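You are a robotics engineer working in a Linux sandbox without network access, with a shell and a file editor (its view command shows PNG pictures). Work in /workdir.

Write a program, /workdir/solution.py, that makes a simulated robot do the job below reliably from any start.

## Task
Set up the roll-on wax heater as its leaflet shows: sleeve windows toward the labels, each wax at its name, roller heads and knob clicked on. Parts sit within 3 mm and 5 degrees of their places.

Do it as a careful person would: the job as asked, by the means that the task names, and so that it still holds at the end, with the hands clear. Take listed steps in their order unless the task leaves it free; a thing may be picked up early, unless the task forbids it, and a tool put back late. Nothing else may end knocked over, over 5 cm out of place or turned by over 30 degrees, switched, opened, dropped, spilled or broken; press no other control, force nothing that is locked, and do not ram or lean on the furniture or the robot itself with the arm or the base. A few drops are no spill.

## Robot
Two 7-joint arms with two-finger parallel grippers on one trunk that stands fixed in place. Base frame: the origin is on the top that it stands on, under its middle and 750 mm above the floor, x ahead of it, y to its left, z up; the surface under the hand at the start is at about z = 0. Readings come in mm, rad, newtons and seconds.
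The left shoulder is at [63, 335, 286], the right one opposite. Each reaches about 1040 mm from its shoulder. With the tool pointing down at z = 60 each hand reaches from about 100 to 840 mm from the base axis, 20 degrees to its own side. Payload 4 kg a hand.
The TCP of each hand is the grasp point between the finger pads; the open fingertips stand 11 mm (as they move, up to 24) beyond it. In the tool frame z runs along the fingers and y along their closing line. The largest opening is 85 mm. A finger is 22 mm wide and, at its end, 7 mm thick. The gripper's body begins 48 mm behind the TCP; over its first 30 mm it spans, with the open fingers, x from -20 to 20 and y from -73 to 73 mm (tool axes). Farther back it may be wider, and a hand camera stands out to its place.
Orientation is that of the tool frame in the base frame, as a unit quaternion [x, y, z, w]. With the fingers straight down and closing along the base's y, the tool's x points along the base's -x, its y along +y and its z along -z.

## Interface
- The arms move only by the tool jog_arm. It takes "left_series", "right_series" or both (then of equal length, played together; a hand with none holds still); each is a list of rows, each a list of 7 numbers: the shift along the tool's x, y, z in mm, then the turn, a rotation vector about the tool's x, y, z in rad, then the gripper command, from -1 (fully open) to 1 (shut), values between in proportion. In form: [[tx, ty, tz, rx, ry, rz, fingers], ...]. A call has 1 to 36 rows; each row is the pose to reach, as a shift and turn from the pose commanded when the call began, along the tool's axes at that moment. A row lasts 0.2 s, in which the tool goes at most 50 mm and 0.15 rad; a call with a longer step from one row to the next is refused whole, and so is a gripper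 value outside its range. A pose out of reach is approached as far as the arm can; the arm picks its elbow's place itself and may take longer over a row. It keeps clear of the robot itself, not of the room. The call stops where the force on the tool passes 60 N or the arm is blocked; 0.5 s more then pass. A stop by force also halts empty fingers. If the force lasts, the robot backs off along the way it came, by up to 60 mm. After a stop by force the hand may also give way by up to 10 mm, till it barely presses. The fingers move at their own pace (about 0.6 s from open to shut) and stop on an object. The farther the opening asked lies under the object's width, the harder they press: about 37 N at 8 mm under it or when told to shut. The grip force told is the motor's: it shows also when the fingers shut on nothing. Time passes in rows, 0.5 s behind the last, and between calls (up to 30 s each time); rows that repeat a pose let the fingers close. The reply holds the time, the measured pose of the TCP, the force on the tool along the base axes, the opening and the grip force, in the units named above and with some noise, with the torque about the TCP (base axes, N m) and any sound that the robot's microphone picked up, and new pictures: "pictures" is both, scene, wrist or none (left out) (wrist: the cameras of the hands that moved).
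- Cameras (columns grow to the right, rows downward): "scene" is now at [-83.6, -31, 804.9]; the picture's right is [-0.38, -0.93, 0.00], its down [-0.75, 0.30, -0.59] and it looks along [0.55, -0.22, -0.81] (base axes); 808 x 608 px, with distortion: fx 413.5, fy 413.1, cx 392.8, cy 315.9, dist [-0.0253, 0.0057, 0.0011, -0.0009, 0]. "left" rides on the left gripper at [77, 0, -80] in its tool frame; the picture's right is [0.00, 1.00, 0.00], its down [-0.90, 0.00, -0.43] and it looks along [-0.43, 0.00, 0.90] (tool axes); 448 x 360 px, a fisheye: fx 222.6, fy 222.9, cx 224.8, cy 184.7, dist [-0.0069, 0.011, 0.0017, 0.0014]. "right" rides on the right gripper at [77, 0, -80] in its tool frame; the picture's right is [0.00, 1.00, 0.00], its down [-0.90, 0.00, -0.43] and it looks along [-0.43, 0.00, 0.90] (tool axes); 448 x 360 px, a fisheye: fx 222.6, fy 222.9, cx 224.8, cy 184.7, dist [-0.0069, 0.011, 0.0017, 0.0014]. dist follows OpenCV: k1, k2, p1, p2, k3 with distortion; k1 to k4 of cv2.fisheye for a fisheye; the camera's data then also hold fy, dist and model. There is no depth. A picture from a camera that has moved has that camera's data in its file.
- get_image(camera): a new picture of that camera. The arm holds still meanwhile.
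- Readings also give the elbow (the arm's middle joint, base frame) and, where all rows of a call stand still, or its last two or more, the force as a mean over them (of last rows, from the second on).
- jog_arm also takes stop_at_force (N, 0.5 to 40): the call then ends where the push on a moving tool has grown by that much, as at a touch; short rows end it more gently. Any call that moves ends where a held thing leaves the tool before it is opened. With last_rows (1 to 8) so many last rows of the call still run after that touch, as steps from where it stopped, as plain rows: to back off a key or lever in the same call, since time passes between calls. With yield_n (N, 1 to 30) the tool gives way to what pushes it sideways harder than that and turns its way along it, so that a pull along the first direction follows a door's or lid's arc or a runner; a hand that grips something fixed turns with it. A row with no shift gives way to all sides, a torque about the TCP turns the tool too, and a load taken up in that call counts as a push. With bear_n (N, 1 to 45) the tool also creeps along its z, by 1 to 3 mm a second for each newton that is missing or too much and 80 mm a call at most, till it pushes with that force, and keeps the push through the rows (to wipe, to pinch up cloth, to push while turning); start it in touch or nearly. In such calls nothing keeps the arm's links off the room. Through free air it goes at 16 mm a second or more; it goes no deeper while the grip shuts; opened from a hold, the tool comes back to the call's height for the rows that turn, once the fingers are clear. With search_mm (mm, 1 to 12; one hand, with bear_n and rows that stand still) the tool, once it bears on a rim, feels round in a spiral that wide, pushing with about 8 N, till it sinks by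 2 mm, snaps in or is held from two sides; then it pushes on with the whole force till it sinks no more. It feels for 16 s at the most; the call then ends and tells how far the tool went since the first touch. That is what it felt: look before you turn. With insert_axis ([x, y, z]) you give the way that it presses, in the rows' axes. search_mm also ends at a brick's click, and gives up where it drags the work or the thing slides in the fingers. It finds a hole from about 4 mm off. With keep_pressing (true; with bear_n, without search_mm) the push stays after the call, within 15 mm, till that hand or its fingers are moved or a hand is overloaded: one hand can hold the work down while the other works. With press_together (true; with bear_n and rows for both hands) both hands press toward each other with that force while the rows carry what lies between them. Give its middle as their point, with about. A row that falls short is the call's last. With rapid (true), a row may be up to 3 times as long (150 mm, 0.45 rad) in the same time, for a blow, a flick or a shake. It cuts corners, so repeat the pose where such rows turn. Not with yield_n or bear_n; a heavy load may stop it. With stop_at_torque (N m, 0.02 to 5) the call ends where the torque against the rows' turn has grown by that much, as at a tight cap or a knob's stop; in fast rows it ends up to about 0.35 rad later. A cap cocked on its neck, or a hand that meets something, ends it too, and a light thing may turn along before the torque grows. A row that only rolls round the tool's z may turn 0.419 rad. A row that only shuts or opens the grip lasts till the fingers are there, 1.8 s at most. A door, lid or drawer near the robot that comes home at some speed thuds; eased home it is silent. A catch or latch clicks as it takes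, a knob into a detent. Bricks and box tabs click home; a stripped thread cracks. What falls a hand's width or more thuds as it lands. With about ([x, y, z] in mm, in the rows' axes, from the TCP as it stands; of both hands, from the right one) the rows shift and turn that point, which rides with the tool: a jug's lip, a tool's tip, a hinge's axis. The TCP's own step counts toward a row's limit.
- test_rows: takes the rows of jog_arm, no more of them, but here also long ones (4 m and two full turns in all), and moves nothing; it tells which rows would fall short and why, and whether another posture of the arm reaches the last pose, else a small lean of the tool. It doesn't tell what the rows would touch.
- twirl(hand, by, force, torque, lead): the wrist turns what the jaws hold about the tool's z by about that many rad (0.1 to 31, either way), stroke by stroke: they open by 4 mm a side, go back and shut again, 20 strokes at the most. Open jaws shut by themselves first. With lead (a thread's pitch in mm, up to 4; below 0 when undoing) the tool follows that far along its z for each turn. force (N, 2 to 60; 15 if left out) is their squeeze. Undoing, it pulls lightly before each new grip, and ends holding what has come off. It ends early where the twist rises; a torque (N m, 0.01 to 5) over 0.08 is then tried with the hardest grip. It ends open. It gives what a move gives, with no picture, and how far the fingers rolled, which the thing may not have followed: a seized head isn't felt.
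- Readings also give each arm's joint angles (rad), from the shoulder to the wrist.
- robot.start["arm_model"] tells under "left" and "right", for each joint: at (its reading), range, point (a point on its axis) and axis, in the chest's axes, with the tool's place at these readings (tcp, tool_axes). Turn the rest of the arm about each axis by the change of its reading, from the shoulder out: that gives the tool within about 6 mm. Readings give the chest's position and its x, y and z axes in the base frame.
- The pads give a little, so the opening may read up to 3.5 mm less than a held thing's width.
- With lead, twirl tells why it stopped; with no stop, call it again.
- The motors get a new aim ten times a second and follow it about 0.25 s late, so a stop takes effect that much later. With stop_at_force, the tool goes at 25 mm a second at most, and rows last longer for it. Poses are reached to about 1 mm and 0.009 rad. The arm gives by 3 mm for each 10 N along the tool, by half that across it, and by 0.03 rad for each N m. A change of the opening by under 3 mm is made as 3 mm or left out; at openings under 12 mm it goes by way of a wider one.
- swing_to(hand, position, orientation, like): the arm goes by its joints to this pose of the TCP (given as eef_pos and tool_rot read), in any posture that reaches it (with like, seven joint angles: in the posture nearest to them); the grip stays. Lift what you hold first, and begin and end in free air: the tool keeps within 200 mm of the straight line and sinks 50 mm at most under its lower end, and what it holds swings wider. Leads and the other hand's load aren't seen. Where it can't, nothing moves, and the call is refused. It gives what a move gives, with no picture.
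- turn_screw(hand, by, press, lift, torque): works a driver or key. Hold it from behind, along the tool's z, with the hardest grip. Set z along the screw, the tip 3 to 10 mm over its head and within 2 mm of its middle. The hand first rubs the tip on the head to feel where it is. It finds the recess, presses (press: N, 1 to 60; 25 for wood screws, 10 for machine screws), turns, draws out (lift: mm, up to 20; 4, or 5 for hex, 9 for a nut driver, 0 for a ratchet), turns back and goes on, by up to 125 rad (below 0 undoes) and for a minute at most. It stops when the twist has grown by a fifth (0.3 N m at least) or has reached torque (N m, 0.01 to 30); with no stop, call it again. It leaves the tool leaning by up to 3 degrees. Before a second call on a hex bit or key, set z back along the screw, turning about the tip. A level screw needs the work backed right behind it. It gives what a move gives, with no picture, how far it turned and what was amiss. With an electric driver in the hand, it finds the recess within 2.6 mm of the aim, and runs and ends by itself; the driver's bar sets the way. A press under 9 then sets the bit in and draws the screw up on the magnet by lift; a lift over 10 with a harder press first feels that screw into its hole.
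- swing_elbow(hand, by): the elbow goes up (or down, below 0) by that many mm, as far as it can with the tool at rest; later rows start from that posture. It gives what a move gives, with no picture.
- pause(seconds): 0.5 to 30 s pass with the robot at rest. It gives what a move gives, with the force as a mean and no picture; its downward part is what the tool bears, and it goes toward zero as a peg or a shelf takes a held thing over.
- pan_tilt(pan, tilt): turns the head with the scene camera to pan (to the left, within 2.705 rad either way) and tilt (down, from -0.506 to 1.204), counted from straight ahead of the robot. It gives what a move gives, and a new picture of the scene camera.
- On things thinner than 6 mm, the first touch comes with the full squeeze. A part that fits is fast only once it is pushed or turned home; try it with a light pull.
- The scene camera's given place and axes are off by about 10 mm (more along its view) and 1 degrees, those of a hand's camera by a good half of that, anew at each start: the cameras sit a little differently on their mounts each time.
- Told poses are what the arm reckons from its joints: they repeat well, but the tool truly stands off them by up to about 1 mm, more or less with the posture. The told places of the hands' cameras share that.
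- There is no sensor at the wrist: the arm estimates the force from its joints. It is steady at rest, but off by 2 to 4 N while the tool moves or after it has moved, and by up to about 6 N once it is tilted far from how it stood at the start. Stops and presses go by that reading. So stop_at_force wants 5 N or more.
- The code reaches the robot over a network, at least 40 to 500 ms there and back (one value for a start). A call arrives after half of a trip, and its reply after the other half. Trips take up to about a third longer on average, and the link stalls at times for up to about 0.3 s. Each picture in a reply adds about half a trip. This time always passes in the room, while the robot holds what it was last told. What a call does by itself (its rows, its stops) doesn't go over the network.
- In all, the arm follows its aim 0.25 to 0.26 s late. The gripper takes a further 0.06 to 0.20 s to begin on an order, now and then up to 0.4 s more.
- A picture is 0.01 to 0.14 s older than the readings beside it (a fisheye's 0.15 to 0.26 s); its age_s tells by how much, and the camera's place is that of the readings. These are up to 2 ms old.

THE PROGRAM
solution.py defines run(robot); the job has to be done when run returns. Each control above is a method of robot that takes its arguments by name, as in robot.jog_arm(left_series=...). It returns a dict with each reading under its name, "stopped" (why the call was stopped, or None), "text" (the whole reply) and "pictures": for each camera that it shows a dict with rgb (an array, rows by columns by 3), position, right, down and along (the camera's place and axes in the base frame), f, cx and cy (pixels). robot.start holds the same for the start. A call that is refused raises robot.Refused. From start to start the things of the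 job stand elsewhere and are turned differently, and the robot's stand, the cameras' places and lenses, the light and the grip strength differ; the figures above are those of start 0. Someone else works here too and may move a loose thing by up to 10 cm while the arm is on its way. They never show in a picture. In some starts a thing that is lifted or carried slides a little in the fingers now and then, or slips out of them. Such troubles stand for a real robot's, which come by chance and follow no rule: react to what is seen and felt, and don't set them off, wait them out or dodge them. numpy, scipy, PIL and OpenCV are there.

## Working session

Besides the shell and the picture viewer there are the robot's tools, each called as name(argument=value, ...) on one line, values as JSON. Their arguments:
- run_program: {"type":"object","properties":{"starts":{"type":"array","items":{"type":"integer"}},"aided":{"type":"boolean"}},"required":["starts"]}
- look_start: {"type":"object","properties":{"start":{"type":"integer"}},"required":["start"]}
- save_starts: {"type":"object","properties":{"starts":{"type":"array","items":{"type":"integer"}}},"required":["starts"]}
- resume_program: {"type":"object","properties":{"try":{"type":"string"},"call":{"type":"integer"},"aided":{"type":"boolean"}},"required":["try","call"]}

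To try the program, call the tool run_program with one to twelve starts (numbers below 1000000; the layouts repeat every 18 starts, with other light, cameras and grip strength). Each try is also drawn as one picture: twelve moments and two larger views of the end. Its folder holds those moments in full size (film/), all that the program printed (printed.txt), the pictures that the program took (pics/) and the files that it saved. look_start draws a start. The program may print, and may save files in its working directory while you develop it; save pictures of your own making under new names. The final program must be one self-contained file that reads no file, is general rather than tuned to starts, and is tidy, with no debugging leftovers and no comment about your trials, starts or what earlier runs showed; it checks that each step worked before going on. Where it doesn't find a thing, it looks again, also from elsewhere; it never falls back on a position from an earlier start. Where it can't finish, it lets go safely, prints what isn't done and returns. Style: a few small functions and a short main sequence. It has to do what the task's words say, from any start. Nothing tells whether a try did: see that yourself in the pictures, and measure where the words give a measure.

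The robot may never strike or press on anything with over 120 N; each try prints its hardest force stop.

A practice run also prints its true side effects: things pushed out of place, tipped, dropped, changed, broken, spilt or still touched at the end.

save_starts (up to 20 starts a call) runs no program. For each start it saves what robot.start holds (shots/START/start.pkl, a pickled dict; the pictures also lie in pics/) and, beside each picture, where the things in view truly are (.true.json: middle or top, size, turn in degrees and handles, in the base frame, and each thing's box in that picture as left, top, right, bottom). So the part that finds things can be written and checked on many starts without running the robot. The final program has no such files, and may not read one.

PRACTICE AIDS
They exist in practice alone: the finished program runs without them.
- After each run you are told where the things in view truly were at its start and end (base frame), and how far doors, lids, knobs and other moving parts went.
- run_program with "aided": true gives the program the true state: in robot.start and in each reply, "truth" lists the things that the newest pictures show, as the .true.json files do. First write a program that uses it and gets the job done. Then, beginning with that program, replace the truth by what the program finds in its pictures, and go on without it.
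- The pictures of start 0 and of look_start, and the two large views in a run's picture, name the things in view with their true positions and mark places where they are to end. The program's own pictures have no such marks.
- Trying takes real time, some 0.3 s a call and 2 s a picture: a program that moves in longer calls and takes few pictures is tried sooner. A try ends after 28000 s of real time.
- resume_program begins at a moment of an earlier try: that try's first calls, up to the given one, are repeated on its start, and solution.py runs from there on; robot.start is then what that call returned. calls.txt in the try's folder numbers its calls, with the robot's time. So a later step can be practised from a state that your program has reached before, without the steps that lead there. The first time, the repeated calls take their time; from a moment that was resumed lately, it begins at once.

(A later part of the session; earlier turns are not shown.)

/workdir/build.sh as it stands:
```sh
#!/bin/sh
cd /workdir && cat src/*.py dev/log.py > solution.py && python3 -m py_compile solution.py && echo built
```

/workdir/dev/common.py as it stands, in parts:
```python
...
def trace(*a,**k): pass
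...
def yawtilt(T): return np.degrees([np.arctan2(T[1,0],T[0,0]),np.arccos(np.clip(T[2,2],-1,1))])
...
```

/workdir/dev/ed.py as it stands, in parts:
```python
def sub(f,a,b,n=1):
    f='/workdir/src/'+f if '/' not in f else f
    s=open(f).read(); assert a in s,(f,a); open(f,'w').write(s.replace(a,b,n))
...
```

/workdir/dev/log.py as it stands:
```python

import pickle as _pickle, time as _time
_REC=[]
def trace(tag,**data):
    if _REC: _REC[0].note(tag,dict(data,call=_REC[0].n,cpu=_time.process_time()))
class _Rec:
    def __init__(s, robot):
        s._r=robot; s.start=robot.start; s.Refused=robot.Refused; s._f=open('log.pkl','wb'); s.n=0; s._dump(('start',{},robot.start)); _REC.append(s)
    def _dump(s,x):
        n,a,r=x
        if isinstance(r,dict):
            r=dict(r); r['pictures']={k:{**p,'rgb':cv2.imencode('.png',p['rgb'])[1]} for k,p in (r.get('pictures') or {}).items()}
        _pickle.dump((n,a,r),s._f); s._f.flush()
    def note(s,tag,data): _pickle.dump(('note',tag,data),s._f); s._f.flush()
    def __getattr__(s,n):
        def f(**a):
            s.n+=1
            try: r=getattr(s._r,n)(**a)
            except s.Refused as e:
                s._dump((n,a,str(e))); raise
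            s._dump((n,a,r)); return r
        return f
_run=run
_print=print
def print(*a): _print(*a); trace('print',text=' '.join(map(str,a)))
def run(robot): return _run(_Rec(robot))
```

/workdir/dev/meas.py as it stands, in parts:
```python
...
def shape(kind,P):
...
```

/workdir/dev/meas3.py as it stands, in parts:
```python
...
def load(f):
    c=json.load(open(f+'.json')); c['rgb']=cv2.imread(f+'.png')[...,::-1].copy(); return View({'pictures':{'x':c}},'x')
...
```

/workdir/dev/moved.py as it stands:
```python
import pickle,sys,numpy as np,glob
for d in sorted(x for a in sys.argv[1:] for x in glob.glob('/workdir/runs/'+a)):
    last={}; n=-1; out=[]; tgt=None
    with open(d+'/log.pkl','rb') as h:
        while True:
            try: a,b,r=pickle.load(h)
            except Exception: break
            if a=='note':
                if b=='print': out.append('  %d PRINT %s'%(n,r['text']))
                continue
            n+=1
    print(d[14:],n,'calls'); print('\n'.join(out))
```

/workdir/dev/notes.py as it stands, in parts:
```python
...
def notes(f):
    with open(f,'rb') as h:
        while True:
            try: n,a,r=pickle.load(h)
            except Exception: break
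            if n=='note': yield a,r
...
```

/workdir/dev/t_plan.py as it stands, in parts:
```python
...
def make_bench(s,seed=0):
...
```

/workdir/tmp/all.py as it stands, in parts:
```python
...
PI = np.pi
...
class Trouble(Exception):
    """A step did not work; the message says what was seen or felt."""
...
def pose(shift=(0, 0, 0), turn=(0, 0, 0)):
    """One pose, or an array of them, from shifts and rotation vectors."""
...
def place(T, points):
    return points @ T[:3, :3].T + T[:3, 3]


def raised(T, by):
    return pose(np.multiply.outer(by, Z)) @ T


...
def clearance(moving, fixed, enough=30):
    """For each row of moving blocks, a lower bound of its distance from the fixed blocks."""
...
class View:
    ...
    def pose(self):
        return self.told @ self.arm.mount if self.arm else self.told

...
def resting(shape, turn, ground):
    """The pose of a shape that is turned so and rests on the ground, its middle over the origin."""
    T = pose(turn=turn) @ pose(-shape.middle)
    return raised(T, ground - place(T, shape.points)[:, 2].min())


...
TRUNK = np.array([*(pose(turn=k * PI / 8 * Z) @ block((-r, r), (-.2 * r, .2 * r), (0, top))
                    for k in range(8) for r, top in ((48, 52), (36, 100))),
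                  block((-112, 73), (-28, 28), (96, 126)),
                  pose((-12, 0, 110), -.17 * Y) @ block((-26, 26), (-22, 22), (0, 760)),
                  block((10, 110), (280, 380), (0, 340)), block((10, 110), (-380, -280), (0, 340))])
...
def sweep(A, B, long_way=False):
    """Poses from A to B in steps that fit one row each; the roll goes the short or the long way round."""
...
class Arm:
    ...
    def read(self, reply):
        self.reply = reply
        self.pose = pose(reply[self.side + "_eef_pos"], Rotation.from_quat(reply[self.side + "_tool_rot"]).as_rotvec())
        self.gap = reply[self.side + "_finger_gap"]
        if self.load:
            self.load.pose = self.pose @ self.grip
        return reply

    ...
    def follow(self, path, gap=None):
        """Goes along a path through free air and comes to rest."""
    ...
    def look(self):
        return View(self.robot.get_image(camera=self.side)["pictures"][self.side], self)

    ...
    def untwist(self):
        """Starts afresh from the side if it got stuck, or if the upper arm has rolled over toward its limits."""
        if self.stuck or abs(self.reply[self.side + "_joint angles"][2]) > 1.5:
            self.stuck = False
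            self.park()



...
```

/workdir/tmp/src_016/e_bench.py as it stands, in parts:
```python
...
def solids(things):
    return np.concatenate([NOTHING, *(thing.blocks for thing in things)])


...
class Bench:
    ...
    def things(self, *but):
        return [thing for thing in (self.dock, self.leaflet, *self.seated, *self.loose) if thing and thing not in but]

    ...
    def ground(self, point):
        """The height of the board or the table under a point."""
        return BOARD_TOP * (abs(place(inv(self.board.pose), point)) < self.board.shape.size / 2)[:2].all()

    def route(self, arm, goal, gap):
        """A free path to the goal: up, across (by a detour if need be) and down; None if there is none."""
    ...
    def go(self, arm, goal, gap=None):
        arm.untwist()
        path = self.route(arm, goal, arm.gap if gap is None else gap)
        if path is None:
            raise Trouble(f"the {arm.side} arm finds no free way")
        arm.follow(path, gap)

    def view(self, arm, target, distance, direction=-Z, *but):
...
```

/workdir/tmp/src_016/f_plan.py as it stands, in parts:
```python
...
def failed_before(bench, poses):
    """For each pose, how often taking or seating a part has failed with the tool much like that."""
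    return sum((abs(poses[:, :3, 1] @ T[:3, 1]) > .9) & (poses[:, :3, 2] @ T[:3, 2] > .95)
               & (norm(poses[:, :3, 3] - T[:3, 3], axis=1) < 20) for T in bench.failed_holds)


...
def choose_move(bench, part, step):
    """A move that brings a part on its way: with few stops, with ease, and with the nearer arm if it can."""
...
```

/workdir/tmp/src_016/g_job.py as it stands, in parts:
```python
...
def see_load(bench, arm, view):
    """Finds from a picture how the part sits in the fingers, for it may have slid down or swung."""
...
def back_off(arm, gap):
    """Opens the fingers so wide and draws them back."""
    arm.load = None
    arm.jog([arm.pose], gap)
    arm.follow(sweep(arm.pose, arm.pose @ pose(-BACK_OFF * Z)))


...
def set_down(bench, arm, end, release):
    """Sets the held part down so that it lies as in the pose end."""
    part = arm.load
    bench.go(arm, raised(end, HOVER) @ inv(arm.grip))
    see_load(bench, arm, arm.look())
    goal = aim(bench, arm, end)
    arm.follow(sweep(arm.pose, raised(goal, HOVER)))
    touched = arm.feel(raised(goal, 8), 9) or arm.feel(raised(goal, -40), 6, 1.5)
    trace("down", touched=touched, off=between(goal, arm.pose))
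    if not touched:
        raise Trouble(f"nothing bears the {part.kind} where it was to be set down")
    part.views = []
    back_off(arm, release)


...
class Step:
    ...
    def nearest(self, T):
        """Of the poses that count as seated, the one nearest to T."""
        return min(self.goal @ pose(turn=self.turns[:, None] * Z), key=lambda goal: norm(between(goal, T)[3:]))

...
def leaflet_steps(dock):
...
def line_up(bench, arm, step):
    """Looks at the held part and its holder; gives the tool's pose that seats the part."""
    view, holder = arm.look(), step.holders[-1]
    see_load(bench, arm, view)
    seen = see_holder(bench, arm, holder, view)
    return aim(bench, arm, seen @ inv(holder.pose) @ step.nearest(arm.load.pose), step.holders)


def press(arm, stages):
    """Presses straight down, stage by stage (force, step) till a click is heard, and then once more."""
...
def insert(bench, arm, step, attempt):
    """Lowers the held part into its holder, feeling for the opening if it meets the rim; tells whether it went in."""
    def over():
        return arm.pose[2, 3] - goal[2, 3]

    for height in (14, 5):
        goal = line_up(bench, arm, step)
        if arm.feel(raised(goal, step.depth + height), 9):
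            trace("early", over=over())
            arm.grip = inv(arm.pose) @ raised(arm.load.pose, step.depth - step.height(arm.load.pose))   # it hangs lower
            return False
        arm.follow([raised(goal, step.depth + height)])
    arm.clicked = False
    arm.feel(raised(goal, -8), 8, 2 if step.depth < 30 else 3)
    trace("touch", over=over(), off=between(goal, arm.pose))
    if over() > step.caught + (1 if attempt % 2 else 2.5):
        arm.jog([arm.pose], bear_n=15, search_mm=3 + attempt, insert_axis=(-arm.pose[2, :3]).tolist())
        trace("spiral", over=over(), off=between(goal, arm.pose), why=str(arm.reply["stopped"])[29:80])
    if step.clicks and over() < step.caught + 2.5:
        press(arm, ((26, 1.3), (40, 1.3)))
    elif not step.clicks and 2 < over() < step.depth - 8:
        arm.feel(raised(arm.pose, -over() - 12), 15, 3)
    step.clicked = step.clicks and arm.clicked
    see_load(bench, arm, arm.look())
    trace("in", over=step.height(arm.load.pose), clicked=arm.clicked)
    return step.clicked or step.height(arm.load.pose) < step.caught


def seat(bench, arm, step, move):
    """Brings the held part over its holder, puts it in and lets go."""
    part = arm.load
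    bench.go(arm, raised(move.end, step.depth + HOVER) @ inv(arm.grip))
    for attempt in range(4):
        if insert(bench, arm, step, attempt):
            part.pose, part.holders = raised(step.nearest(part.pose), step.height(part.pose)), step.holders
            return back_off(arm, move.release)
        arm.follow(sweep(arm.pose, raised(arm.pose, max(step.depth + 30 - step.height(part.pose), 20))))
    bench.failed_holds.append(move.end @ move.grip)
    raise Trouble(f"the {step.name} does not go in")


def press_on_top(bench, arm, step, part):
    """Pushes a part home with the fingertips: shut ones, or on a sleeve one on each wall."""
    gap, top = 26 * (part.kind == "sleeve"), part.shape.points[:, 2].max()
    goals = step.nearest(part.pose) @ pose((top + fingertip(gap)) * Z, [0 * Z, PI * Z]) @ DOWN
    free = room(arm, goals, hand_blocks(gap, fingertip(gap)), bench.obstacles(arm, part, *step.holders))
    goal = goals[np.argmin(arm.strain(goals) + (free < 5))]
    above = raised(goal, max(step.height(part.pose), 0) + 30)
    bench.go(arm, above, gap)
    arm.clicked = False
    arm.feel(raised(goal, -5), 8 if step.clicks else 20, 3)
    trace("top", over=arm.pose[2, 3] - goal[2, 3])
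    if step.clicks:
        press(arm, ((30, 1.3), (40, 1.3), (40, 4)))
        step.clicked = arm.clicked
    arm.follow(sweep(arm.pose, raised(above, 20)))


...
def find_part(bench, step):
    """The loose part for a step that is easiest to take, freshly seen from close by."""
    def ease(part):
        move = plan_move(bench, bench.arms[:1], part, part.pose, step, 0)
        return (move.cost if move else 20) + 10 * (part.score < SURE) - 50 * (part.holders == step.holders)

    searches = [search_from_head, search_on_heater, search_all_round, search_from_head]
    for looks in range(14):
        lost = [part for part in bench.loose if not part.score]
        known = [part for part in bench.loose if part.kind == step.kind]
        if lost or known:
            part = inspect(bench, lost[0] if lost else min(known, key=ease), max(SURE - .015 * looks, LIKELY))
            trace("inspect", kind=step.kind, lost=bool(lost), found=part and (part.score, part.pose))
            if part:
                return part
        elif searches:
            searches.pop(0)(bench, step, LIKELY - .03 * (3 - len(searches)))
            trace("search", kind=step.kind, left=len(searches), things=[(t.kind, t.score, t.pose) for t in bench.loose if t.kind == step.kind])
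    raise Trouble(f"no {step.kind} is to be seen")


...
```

```bash
cd /workdir && python3 - <<'EOF'
exec(open('dev/ed.py').read())
sub('g_job.py','''    step.clicked = step.clicks and arm.clicked
    see_load(bench, arm, arm.look())
    trace("in", over=step.height(arm.load.pose), clicked=arm.clicked)
    return step.clicked or step.height(arm.load.pose) < step.caught
''','''    see_load(bench, arm, arm.look())
    trace("in", over=step.height(arm.load.pose), clicked=arm.clicked)
    return step.clicks and arm.clicked or step.height(arm.load.pose) < step.caught
''')
sub('g_job.py','''    for attempt in range(4):
        if insert(bench, arm, step, attempt):
            part.pose, part.holders = raised(step.nearest(part.pose), step.height(part.pose)), step.holders
            return back_off(arm, move.release)
''','''    for attempt in range(6):
        if insert(bench, arm, step, attempt):
            part.pose, part.holders = raised(step.nearest(part.pose), step.height(part.pose)), step.holders
            back_off(arm, move.release)
            step.clicked = step.clicks and arm.clicked
            return
''')
sub('g_job.py','''    for height in (14, 5):
        goal = line_up(bench, arm, step)
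''','''    beside = place(pose(turn=2.5 * attempt * Z), 1.4 * X) * (attempt > 0)     # later attempts aim a little to the side
    for height in (14, 5):
        goal = pose(beside) @ line_up(bench, arm, step)
''')
sub('g_job.py',"search_mm=3 + attempt,","search_mm=3 + attempt // 2,")
sub('g_job.py','''        press(arm, ((30, 1.3), (40, 1.3), (40, 4)))
        step.clicked = arm.clicked
    arm.follow(sweep(arm.pose, raised(above, 20)))
''','''        press(arm, ((30, 1.3), (40, 1.3), (40, 4)))
    arm.follow(sweep(arm.pose, raised(above, 20)))
    step.clicked = step.clicks and arm.clicked
''')
sub('g_job.py',"[search_from_head, search_on_heater, search_all_round, search_from_head]","[search_from_head, search_all_round, search_on_heater, search_all_round]")
sub('e_bench.py','''        arm.untwist()
        path = self.route(arm, goal, arm.gap if gap is None else gap)
        if path is None:
            raise Trouble(f"the {arm.side} arm finds no free way")
        arm.follow(path, gap)
''','''        for get_ready in (arm.untwist, arm.park):
            get_ready()
            path = self.route(arm, goal, arm.gap if gap is None else gap)
            if path is not None:
                return arm.follow(path, gap)
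        self.failed_holds.append(goal)
        raise Trouble(f"the {arm.side} arm finds no free way")
''')
sub('f_plan.py',"(norm(poses[:, :3, 3] - T[:3, 3], axis=1) < 20)","(norm(np.cross(poses[:, :3, 3] - T[:3, 3], T[:3, 2]), axis=1) < 20)")
EOF
cat > dev/t_drop.py <<'EOF'
exec(open('/workdir/dev/t_plan.py').read().split("if __name__")[0])
# parts dropped at random along their way: is there a plan?
seed=int(sys.argv[1]); rng=np.random.default_rng(seed); t_end=time.time()+float(sys.argv[2]); out=[]
while time.time()<t_end:
    s=int(rng.integers(18)); b=make_bench(s); steps=leaflet_steps(b.dock); k=int(rng.integers(13))
    for step in steps[:k]:
        part=[p for p in b.loose if p.kind==step.kind][0]; part.pose=step.goal; step.part=part; b.loose.remove(part); b.seated.append(part)
    step=steps[k]; part=[p for p in b.loose if p.kind==step.kind][0]
    for _ in range(50):
        f=rng.random()**2; xy=((1-f)*part.middle+f*step.goal[:3,3]+rng.normal(0,30,3))*(1,1,0)
        ri=int(rng.choice(6,p=[.3,.2,.2,.075,.075,.15] if part.shape.size[2]<50 else [.15,.35,.35,.07,.07,.01])); turn=[0*X,PI/2*X,-PI/2*X,PI/2*Y,-PI/2*Y,PI*X][ri]
        T=pose(xy,rng.uniform(0,2*PI)*Z)@resting(part.shape,turn,b.ground(xy))
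        if clearance((T@part.shape.blocks)[None],np.concatenate([TRUNK,solids(b.things(part))]))[0]>0: break
    part.pose=T; t0=time.time(); m=choose_move(b,part,step)
    gap=clearance((T@part.shape.blocks)[None],solids(b.things(part)))[0]
    out.append((s,k,part.kind,ri,m is not None,T))
    if m is None or time.time()-t0>25: print(s,part.kind,'rest',ri,'at dock',place(inv(b.dock.pose),part.middle).round(),'gap %.0f'%gap,'NONE' if m is None else 'cost %.1f'%m.cost,'%.0fs'%(time.time()-t0),flush=True)
print(len(out),'cases',sum(not o[4] for o in out),'none'); pickle.dump(out,open('/workdir/tmp/drop%d.pkl'%seed,'wb'))
EOF
./build.sh; (OMP_NUM_THREADS=1 python3 dev/t_drop.py 1 480 > tmp/p1 2>&1 & OMP_NUM_THREADS=1 python3 dev/t_drop.py 2 480 > tmp/p2 2>&1; wait); cat tmp/p1 tmp/p2
```

```text
built
6 knob rest 5 at dock [-120. -216.    3.] gap 30 NONE 1s
3 sleeve rest 2 at dock [-376. -127.   19.] gap 24 NONE 1s
1 cover rest 4 at dock [-183.  -30.   28.] gap 9 NONE 0s
11 cover rest 4 at dock [-166.  -59.   28.] gap 1 NONE 0s
0 cover rest 4 at dock [-186.   36.   28.] gap 12 NONE 0s
5 head rest 0 at dock [ 117. -152.   -2.] gap 30 NONE 0s
16 cover rest 5 at dock [165. -64.  12.] gap 1 NONE 1s
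13 knob rest 5 at dock [   7. -135.   11.] gap 10 NONE 1s
7 cover rest 2 at dock [-155.  -79.   16.] gap 11 NONE 0s
10 sleeve rest 1 at dock [-296.  168.   11.] gap 13 NONE 0s
1 sleeve rest 1 at dock [-332. -206.   11.] gap 30 NONE 1s
3 head rest 2 at dock [111. -96.  16.] gap 20 cost 13.2 45s
10 knob rest 1 at dock [93. 61.  7.] gap 3 NONE 0s
17 knob rest 5 at dock [-138. -126.   11.] gap 30 cost 13.9 29s
1 sleeve rest 2 at dock [-290. -246.   11.] gap 30 NONE 1s
7 knob rest 5 at dock [-28. -91.  11.] gap 26 NONE 1s
14 sleeve rest 3 at dock [-332.  175.   23.] gap 18 NONE 0s
3 aloe rest 2 at dock [369.  13.  13.] gap 30 NONE 0s
222 cases 16 none
3 head rest 1 at dock [ 127. -151.    8.] gap 30 cost 13.2 50s
4 honey rest 2 at dock [ -6. -76.  13.] gap 6 NONE 1s
8 head rest 3 at dock [173.   2.  28.] gap 1 NONE 0s
13 knob rest 2 at dock [ 42. -70.  15.] gap 10 NONE 0s
0 sleeve rest 2 at dock [-314. -116.   19.] gap 9 NONE 1s
3 head rest 1 at dock [ 180. -120.   16.] gap 30 cost 13.2 49s
7 knob rest 1 at dock [-61. -76.  15.] gap 14 NONE 0s
2 knob rest 4 at dock [-92. -74.  15.] gap 12 NONE 0s
6 cover rest 1 at dock [-27. -81.  16.] gap 6 NONE 0s
2 sleeve rest 2 at dock [-225. -190.   11.] gap 4 NONE 1s
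10 head rest 4 at dock [166. -65.  28.] gap 7 NONE 0s
3 knob rest 4 at dock [ 84. -65.  15.] gap 5 NONE 0s
4 knob rest 5 at dock [-190. -170.    3.] gap 30 NONE 1s
16 sleeve rest 1 at dock [340. 149.  11.] gap 30 NONE 1s
15 cover rest 2 at dock [ 14. -97.  16.] gap 30 NONE 0s
9 head rest 2 at dock [186. -24.  16.] gap 7 NONE 0s
12 cover rest 2 at dock [-238.  -25.   16.] gap 4 NONE 0s
1 sleeve rest 2 at dock [-274. -189.   11.] gap 20 NONE 1s
218 cases 16 none
```

```bash
cd /workdir && ./build.sh && ls runs | tail -3 && grep -n "beside\|get_ready\|search_all_round, search_on" src/*.py | cut -c1-150; python3 dev/moved.py '01[3456]*' | cut -c1-200 | head -50
```

```text
built
016_start28
016_start7
016_start8
src/e_bench.py:85:        for get_ready in (arm.untwist, arm.park):
src/e_bench.py:86:            get_ready()
src/g_job.py:215:    beside = place(pose(turn=2.5 * attempt * Z), 1.4 * X) * (attempt > 0)     # later attempts aim a little to the side
src/g_job.py:217:        goal = pose(beside) @ line_up(bench, arm, step)
src/g_job.py:295:    searches = [search_from_head, search_all_round, search_on_heater, search_all_round]
013_start2 443 calls
  142 PRINT aloe sleeve: the sleeve slipped out of the fingers
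  443 PRINT The heater is set up.
013_start3 432 calls
  205 PRINT aloe cartridge: the aloe slipped out of the fingers
  397 PRINT aloe cover: the cover is not where it was
  432 PRINT The heater is set up.
013_start9 452 calls
  72 PRINT knob: the right arm fell short of its aim
  100 PRINT knob: the right arm fell short of its aim
  452 PRINT The heater is set up.
014_start0 565 calls
  322 PRINT aloe cartridge: the aloe slipped out of the fingers
  358 PRINT aloe cartridge: the aloe slipped out of the fingers
  565 PRINT The heater is set up.
014_start10 529 calls
  139 PRINT aloe sleeve: the fingers shut to 71 mm, which is not the sleeve
  152 PRINT aloe sleeve: the fingers shut to 71 mm, which is not the sleeve
  164 PRINT aloe sleeve: the fingers shut to 71 mm, which is not the sleeve
  176 PRINT aloe sleeve: the fingers shut to 71 mm, which is not the sleeve
  529 PRINT The heater is set up.
014_start11 504 calls
  450 PRINT aloe cover: the fingers shut to 48 mm, which is not the cover
  504 PRINT The heater is set up.
014_start14 480 calls
  480 PRINT The heater is set up.
014_start16 850 calls
  203 PRINT honey cartridge: the right arm fell short of its aim
  270 PRINT honey cartridge: no honey is to be seen
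  313 PRINT honey cartridge: no honey is to be seen
  364 PRINT honey cartridge: no honey is to be seen
  425 PRINT honey cartridge: no honey is to be seen
  476 PRINT honey cartridge: the right arm fell short of its aim
  538 PRINT honey cartridge: no honey is to be seen
  609 PRINT honey cartridge: no honey is to be seen
  672 PRINT honey cartridge: no honey is to be seen
  736 PRINT honey cartridge: no honey is to be seen
  795 PRINT honey cartridge: no honey is to be seen
  848 PRINT honey cartridge: the right arm fell short of its aim
  848 PRINT Stopped: the honey cartridge could not be seated
  850 PRINT Not done: honey cartridge, rose cartridge, aloe cartridge, honey roller head, rose roller head, aloe roller head, honey cover, rose cover, aloe cover
014_start5 653 calls
  341 PRINT aloe cartridge: the aloe slipped out of the fingers
  508 PRINT aloe roller head: the head slipped out of the fingers
  653 PRINT The heater is set up.
015_start1 406 calls
  406 PRINT The heater is set up.
015_start13 482 calls
  275 PRINT honey roller head: the head is not where it was
  482 PRINT The heater is set up.
```

```bash
cd /workdir && cat > dev/t_slips.py <<'EOF'
exec(open('/workdir/dev/common.py').read())
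sys.path.insert(0,'/workdir/dev'); from notes import notes
for r in sorted(x[14:] for a in sys.argv[1:] for x in glob.glob('/workdir/runs/'+a)):
    wait=None; picks=0; out=[]
    for t,d in notes('/workdir/runs/%s/log.pkl'%r):
        if t=='stock': D=d['things'][0][2]
        if t=='move': mv=d; picks+=1
        if t=='print' and ('slipped' in d['text'] or 'not where' in d['text']): wait=(d['call'],d['text'].split(': ')[1][4:24],mv)
        if t=='inspect' and d['found'] and wait:
            T=d['found'][1]; P=wait[2]['part']
            print(r,wait[0],wait[1],'from',place(inv(D),P[:3,3]).round(),'t%.0f'%yawtilt(P)[1],'-> next found',place(inv(D),T[:3,3]).round(),'t%.0f'%yawtilt(T)[1],'calls',d['call']-wait[0]); wait=None
EOF
python3 dev/t_slips.py '01[3456]*'
```

```text
013_start2 142 sleeve slipped out o from [-257. -231.   -9.] t0 -> next found [-278. -196.   11.] t83 calls 14
013_start3 205 aloe slipped out of  from [356. -29.   0.] t0 -> next found [358. -28.   0.] t0 calls 11
013_start3 397 cover is not where i from [-220. -117.   -0.] t0 -> next found [-161.  -72.   -0.] t0 calls 12
014_start0 322 aloe slipped out of  from [  64. -168.    5.] t90 -> next found [  67. -170.    5.] t90 calls 12
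014_start0 358 aloe slipped out of  from [340. -20.  13.] t90 -> next found [342. -20.  13.] t90 calls 13
014_start5 341 aloe slipped out of  from [ 341. -103.   -0.] t0 -> next found [ 342. -104.   -0.] t0 calls 14
014_start5 508 head slipped out of  from [236.  56.   0.] t0 -> next found [207.  41.   0.] t0 calls 26
015_start13 275 head is not where it from [ 220. -117.   -0.] t0 -> next found [220.  23.   0.] t0 calls 24
015_start15 107 sleeve slipped out o from [-351.  -56.    1.] t0 -> next found [-357.  -59.    1.] t0 calls 14
015_start15 655 cover slipped out of from [279. -85.   0.] t0 -> next found [283. -80.   0.] t0 calls 12
015_start15 989 cover slipped out of from [280. -86.   0.] t0 -> next found [278. -83.   0.] t0 calls 12
015_start15 1047 cover slipped out of from [278. -83.   0.] t0 -> next found [280. -83.   0.] t0 calls 12
015_start4 84 sleeve slipped out o from [-387.  -74.   -0.] t0 -> next found [-293.  -45.    0.] t0 calls 13
016_start12 169 honey slipped out of from [353.  20.  -0.] t0 -> next found [358.  22.  -0.] t0 calls 18
016_start17 96 sleeve slipped out o from [-305.  221.   -7.] t0 -> next found [-272.  -78.    0.] t0 calls 12
016_start28 283 aloe is not where it from [392.   7.   6.] t90 -> next found [392.   7.   5.] t90 calls 19
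016_start8 71 knob is not where it from [340. -70.  -0.] t0 -> next found [343.  22.  -0.] t0 calls 15
```

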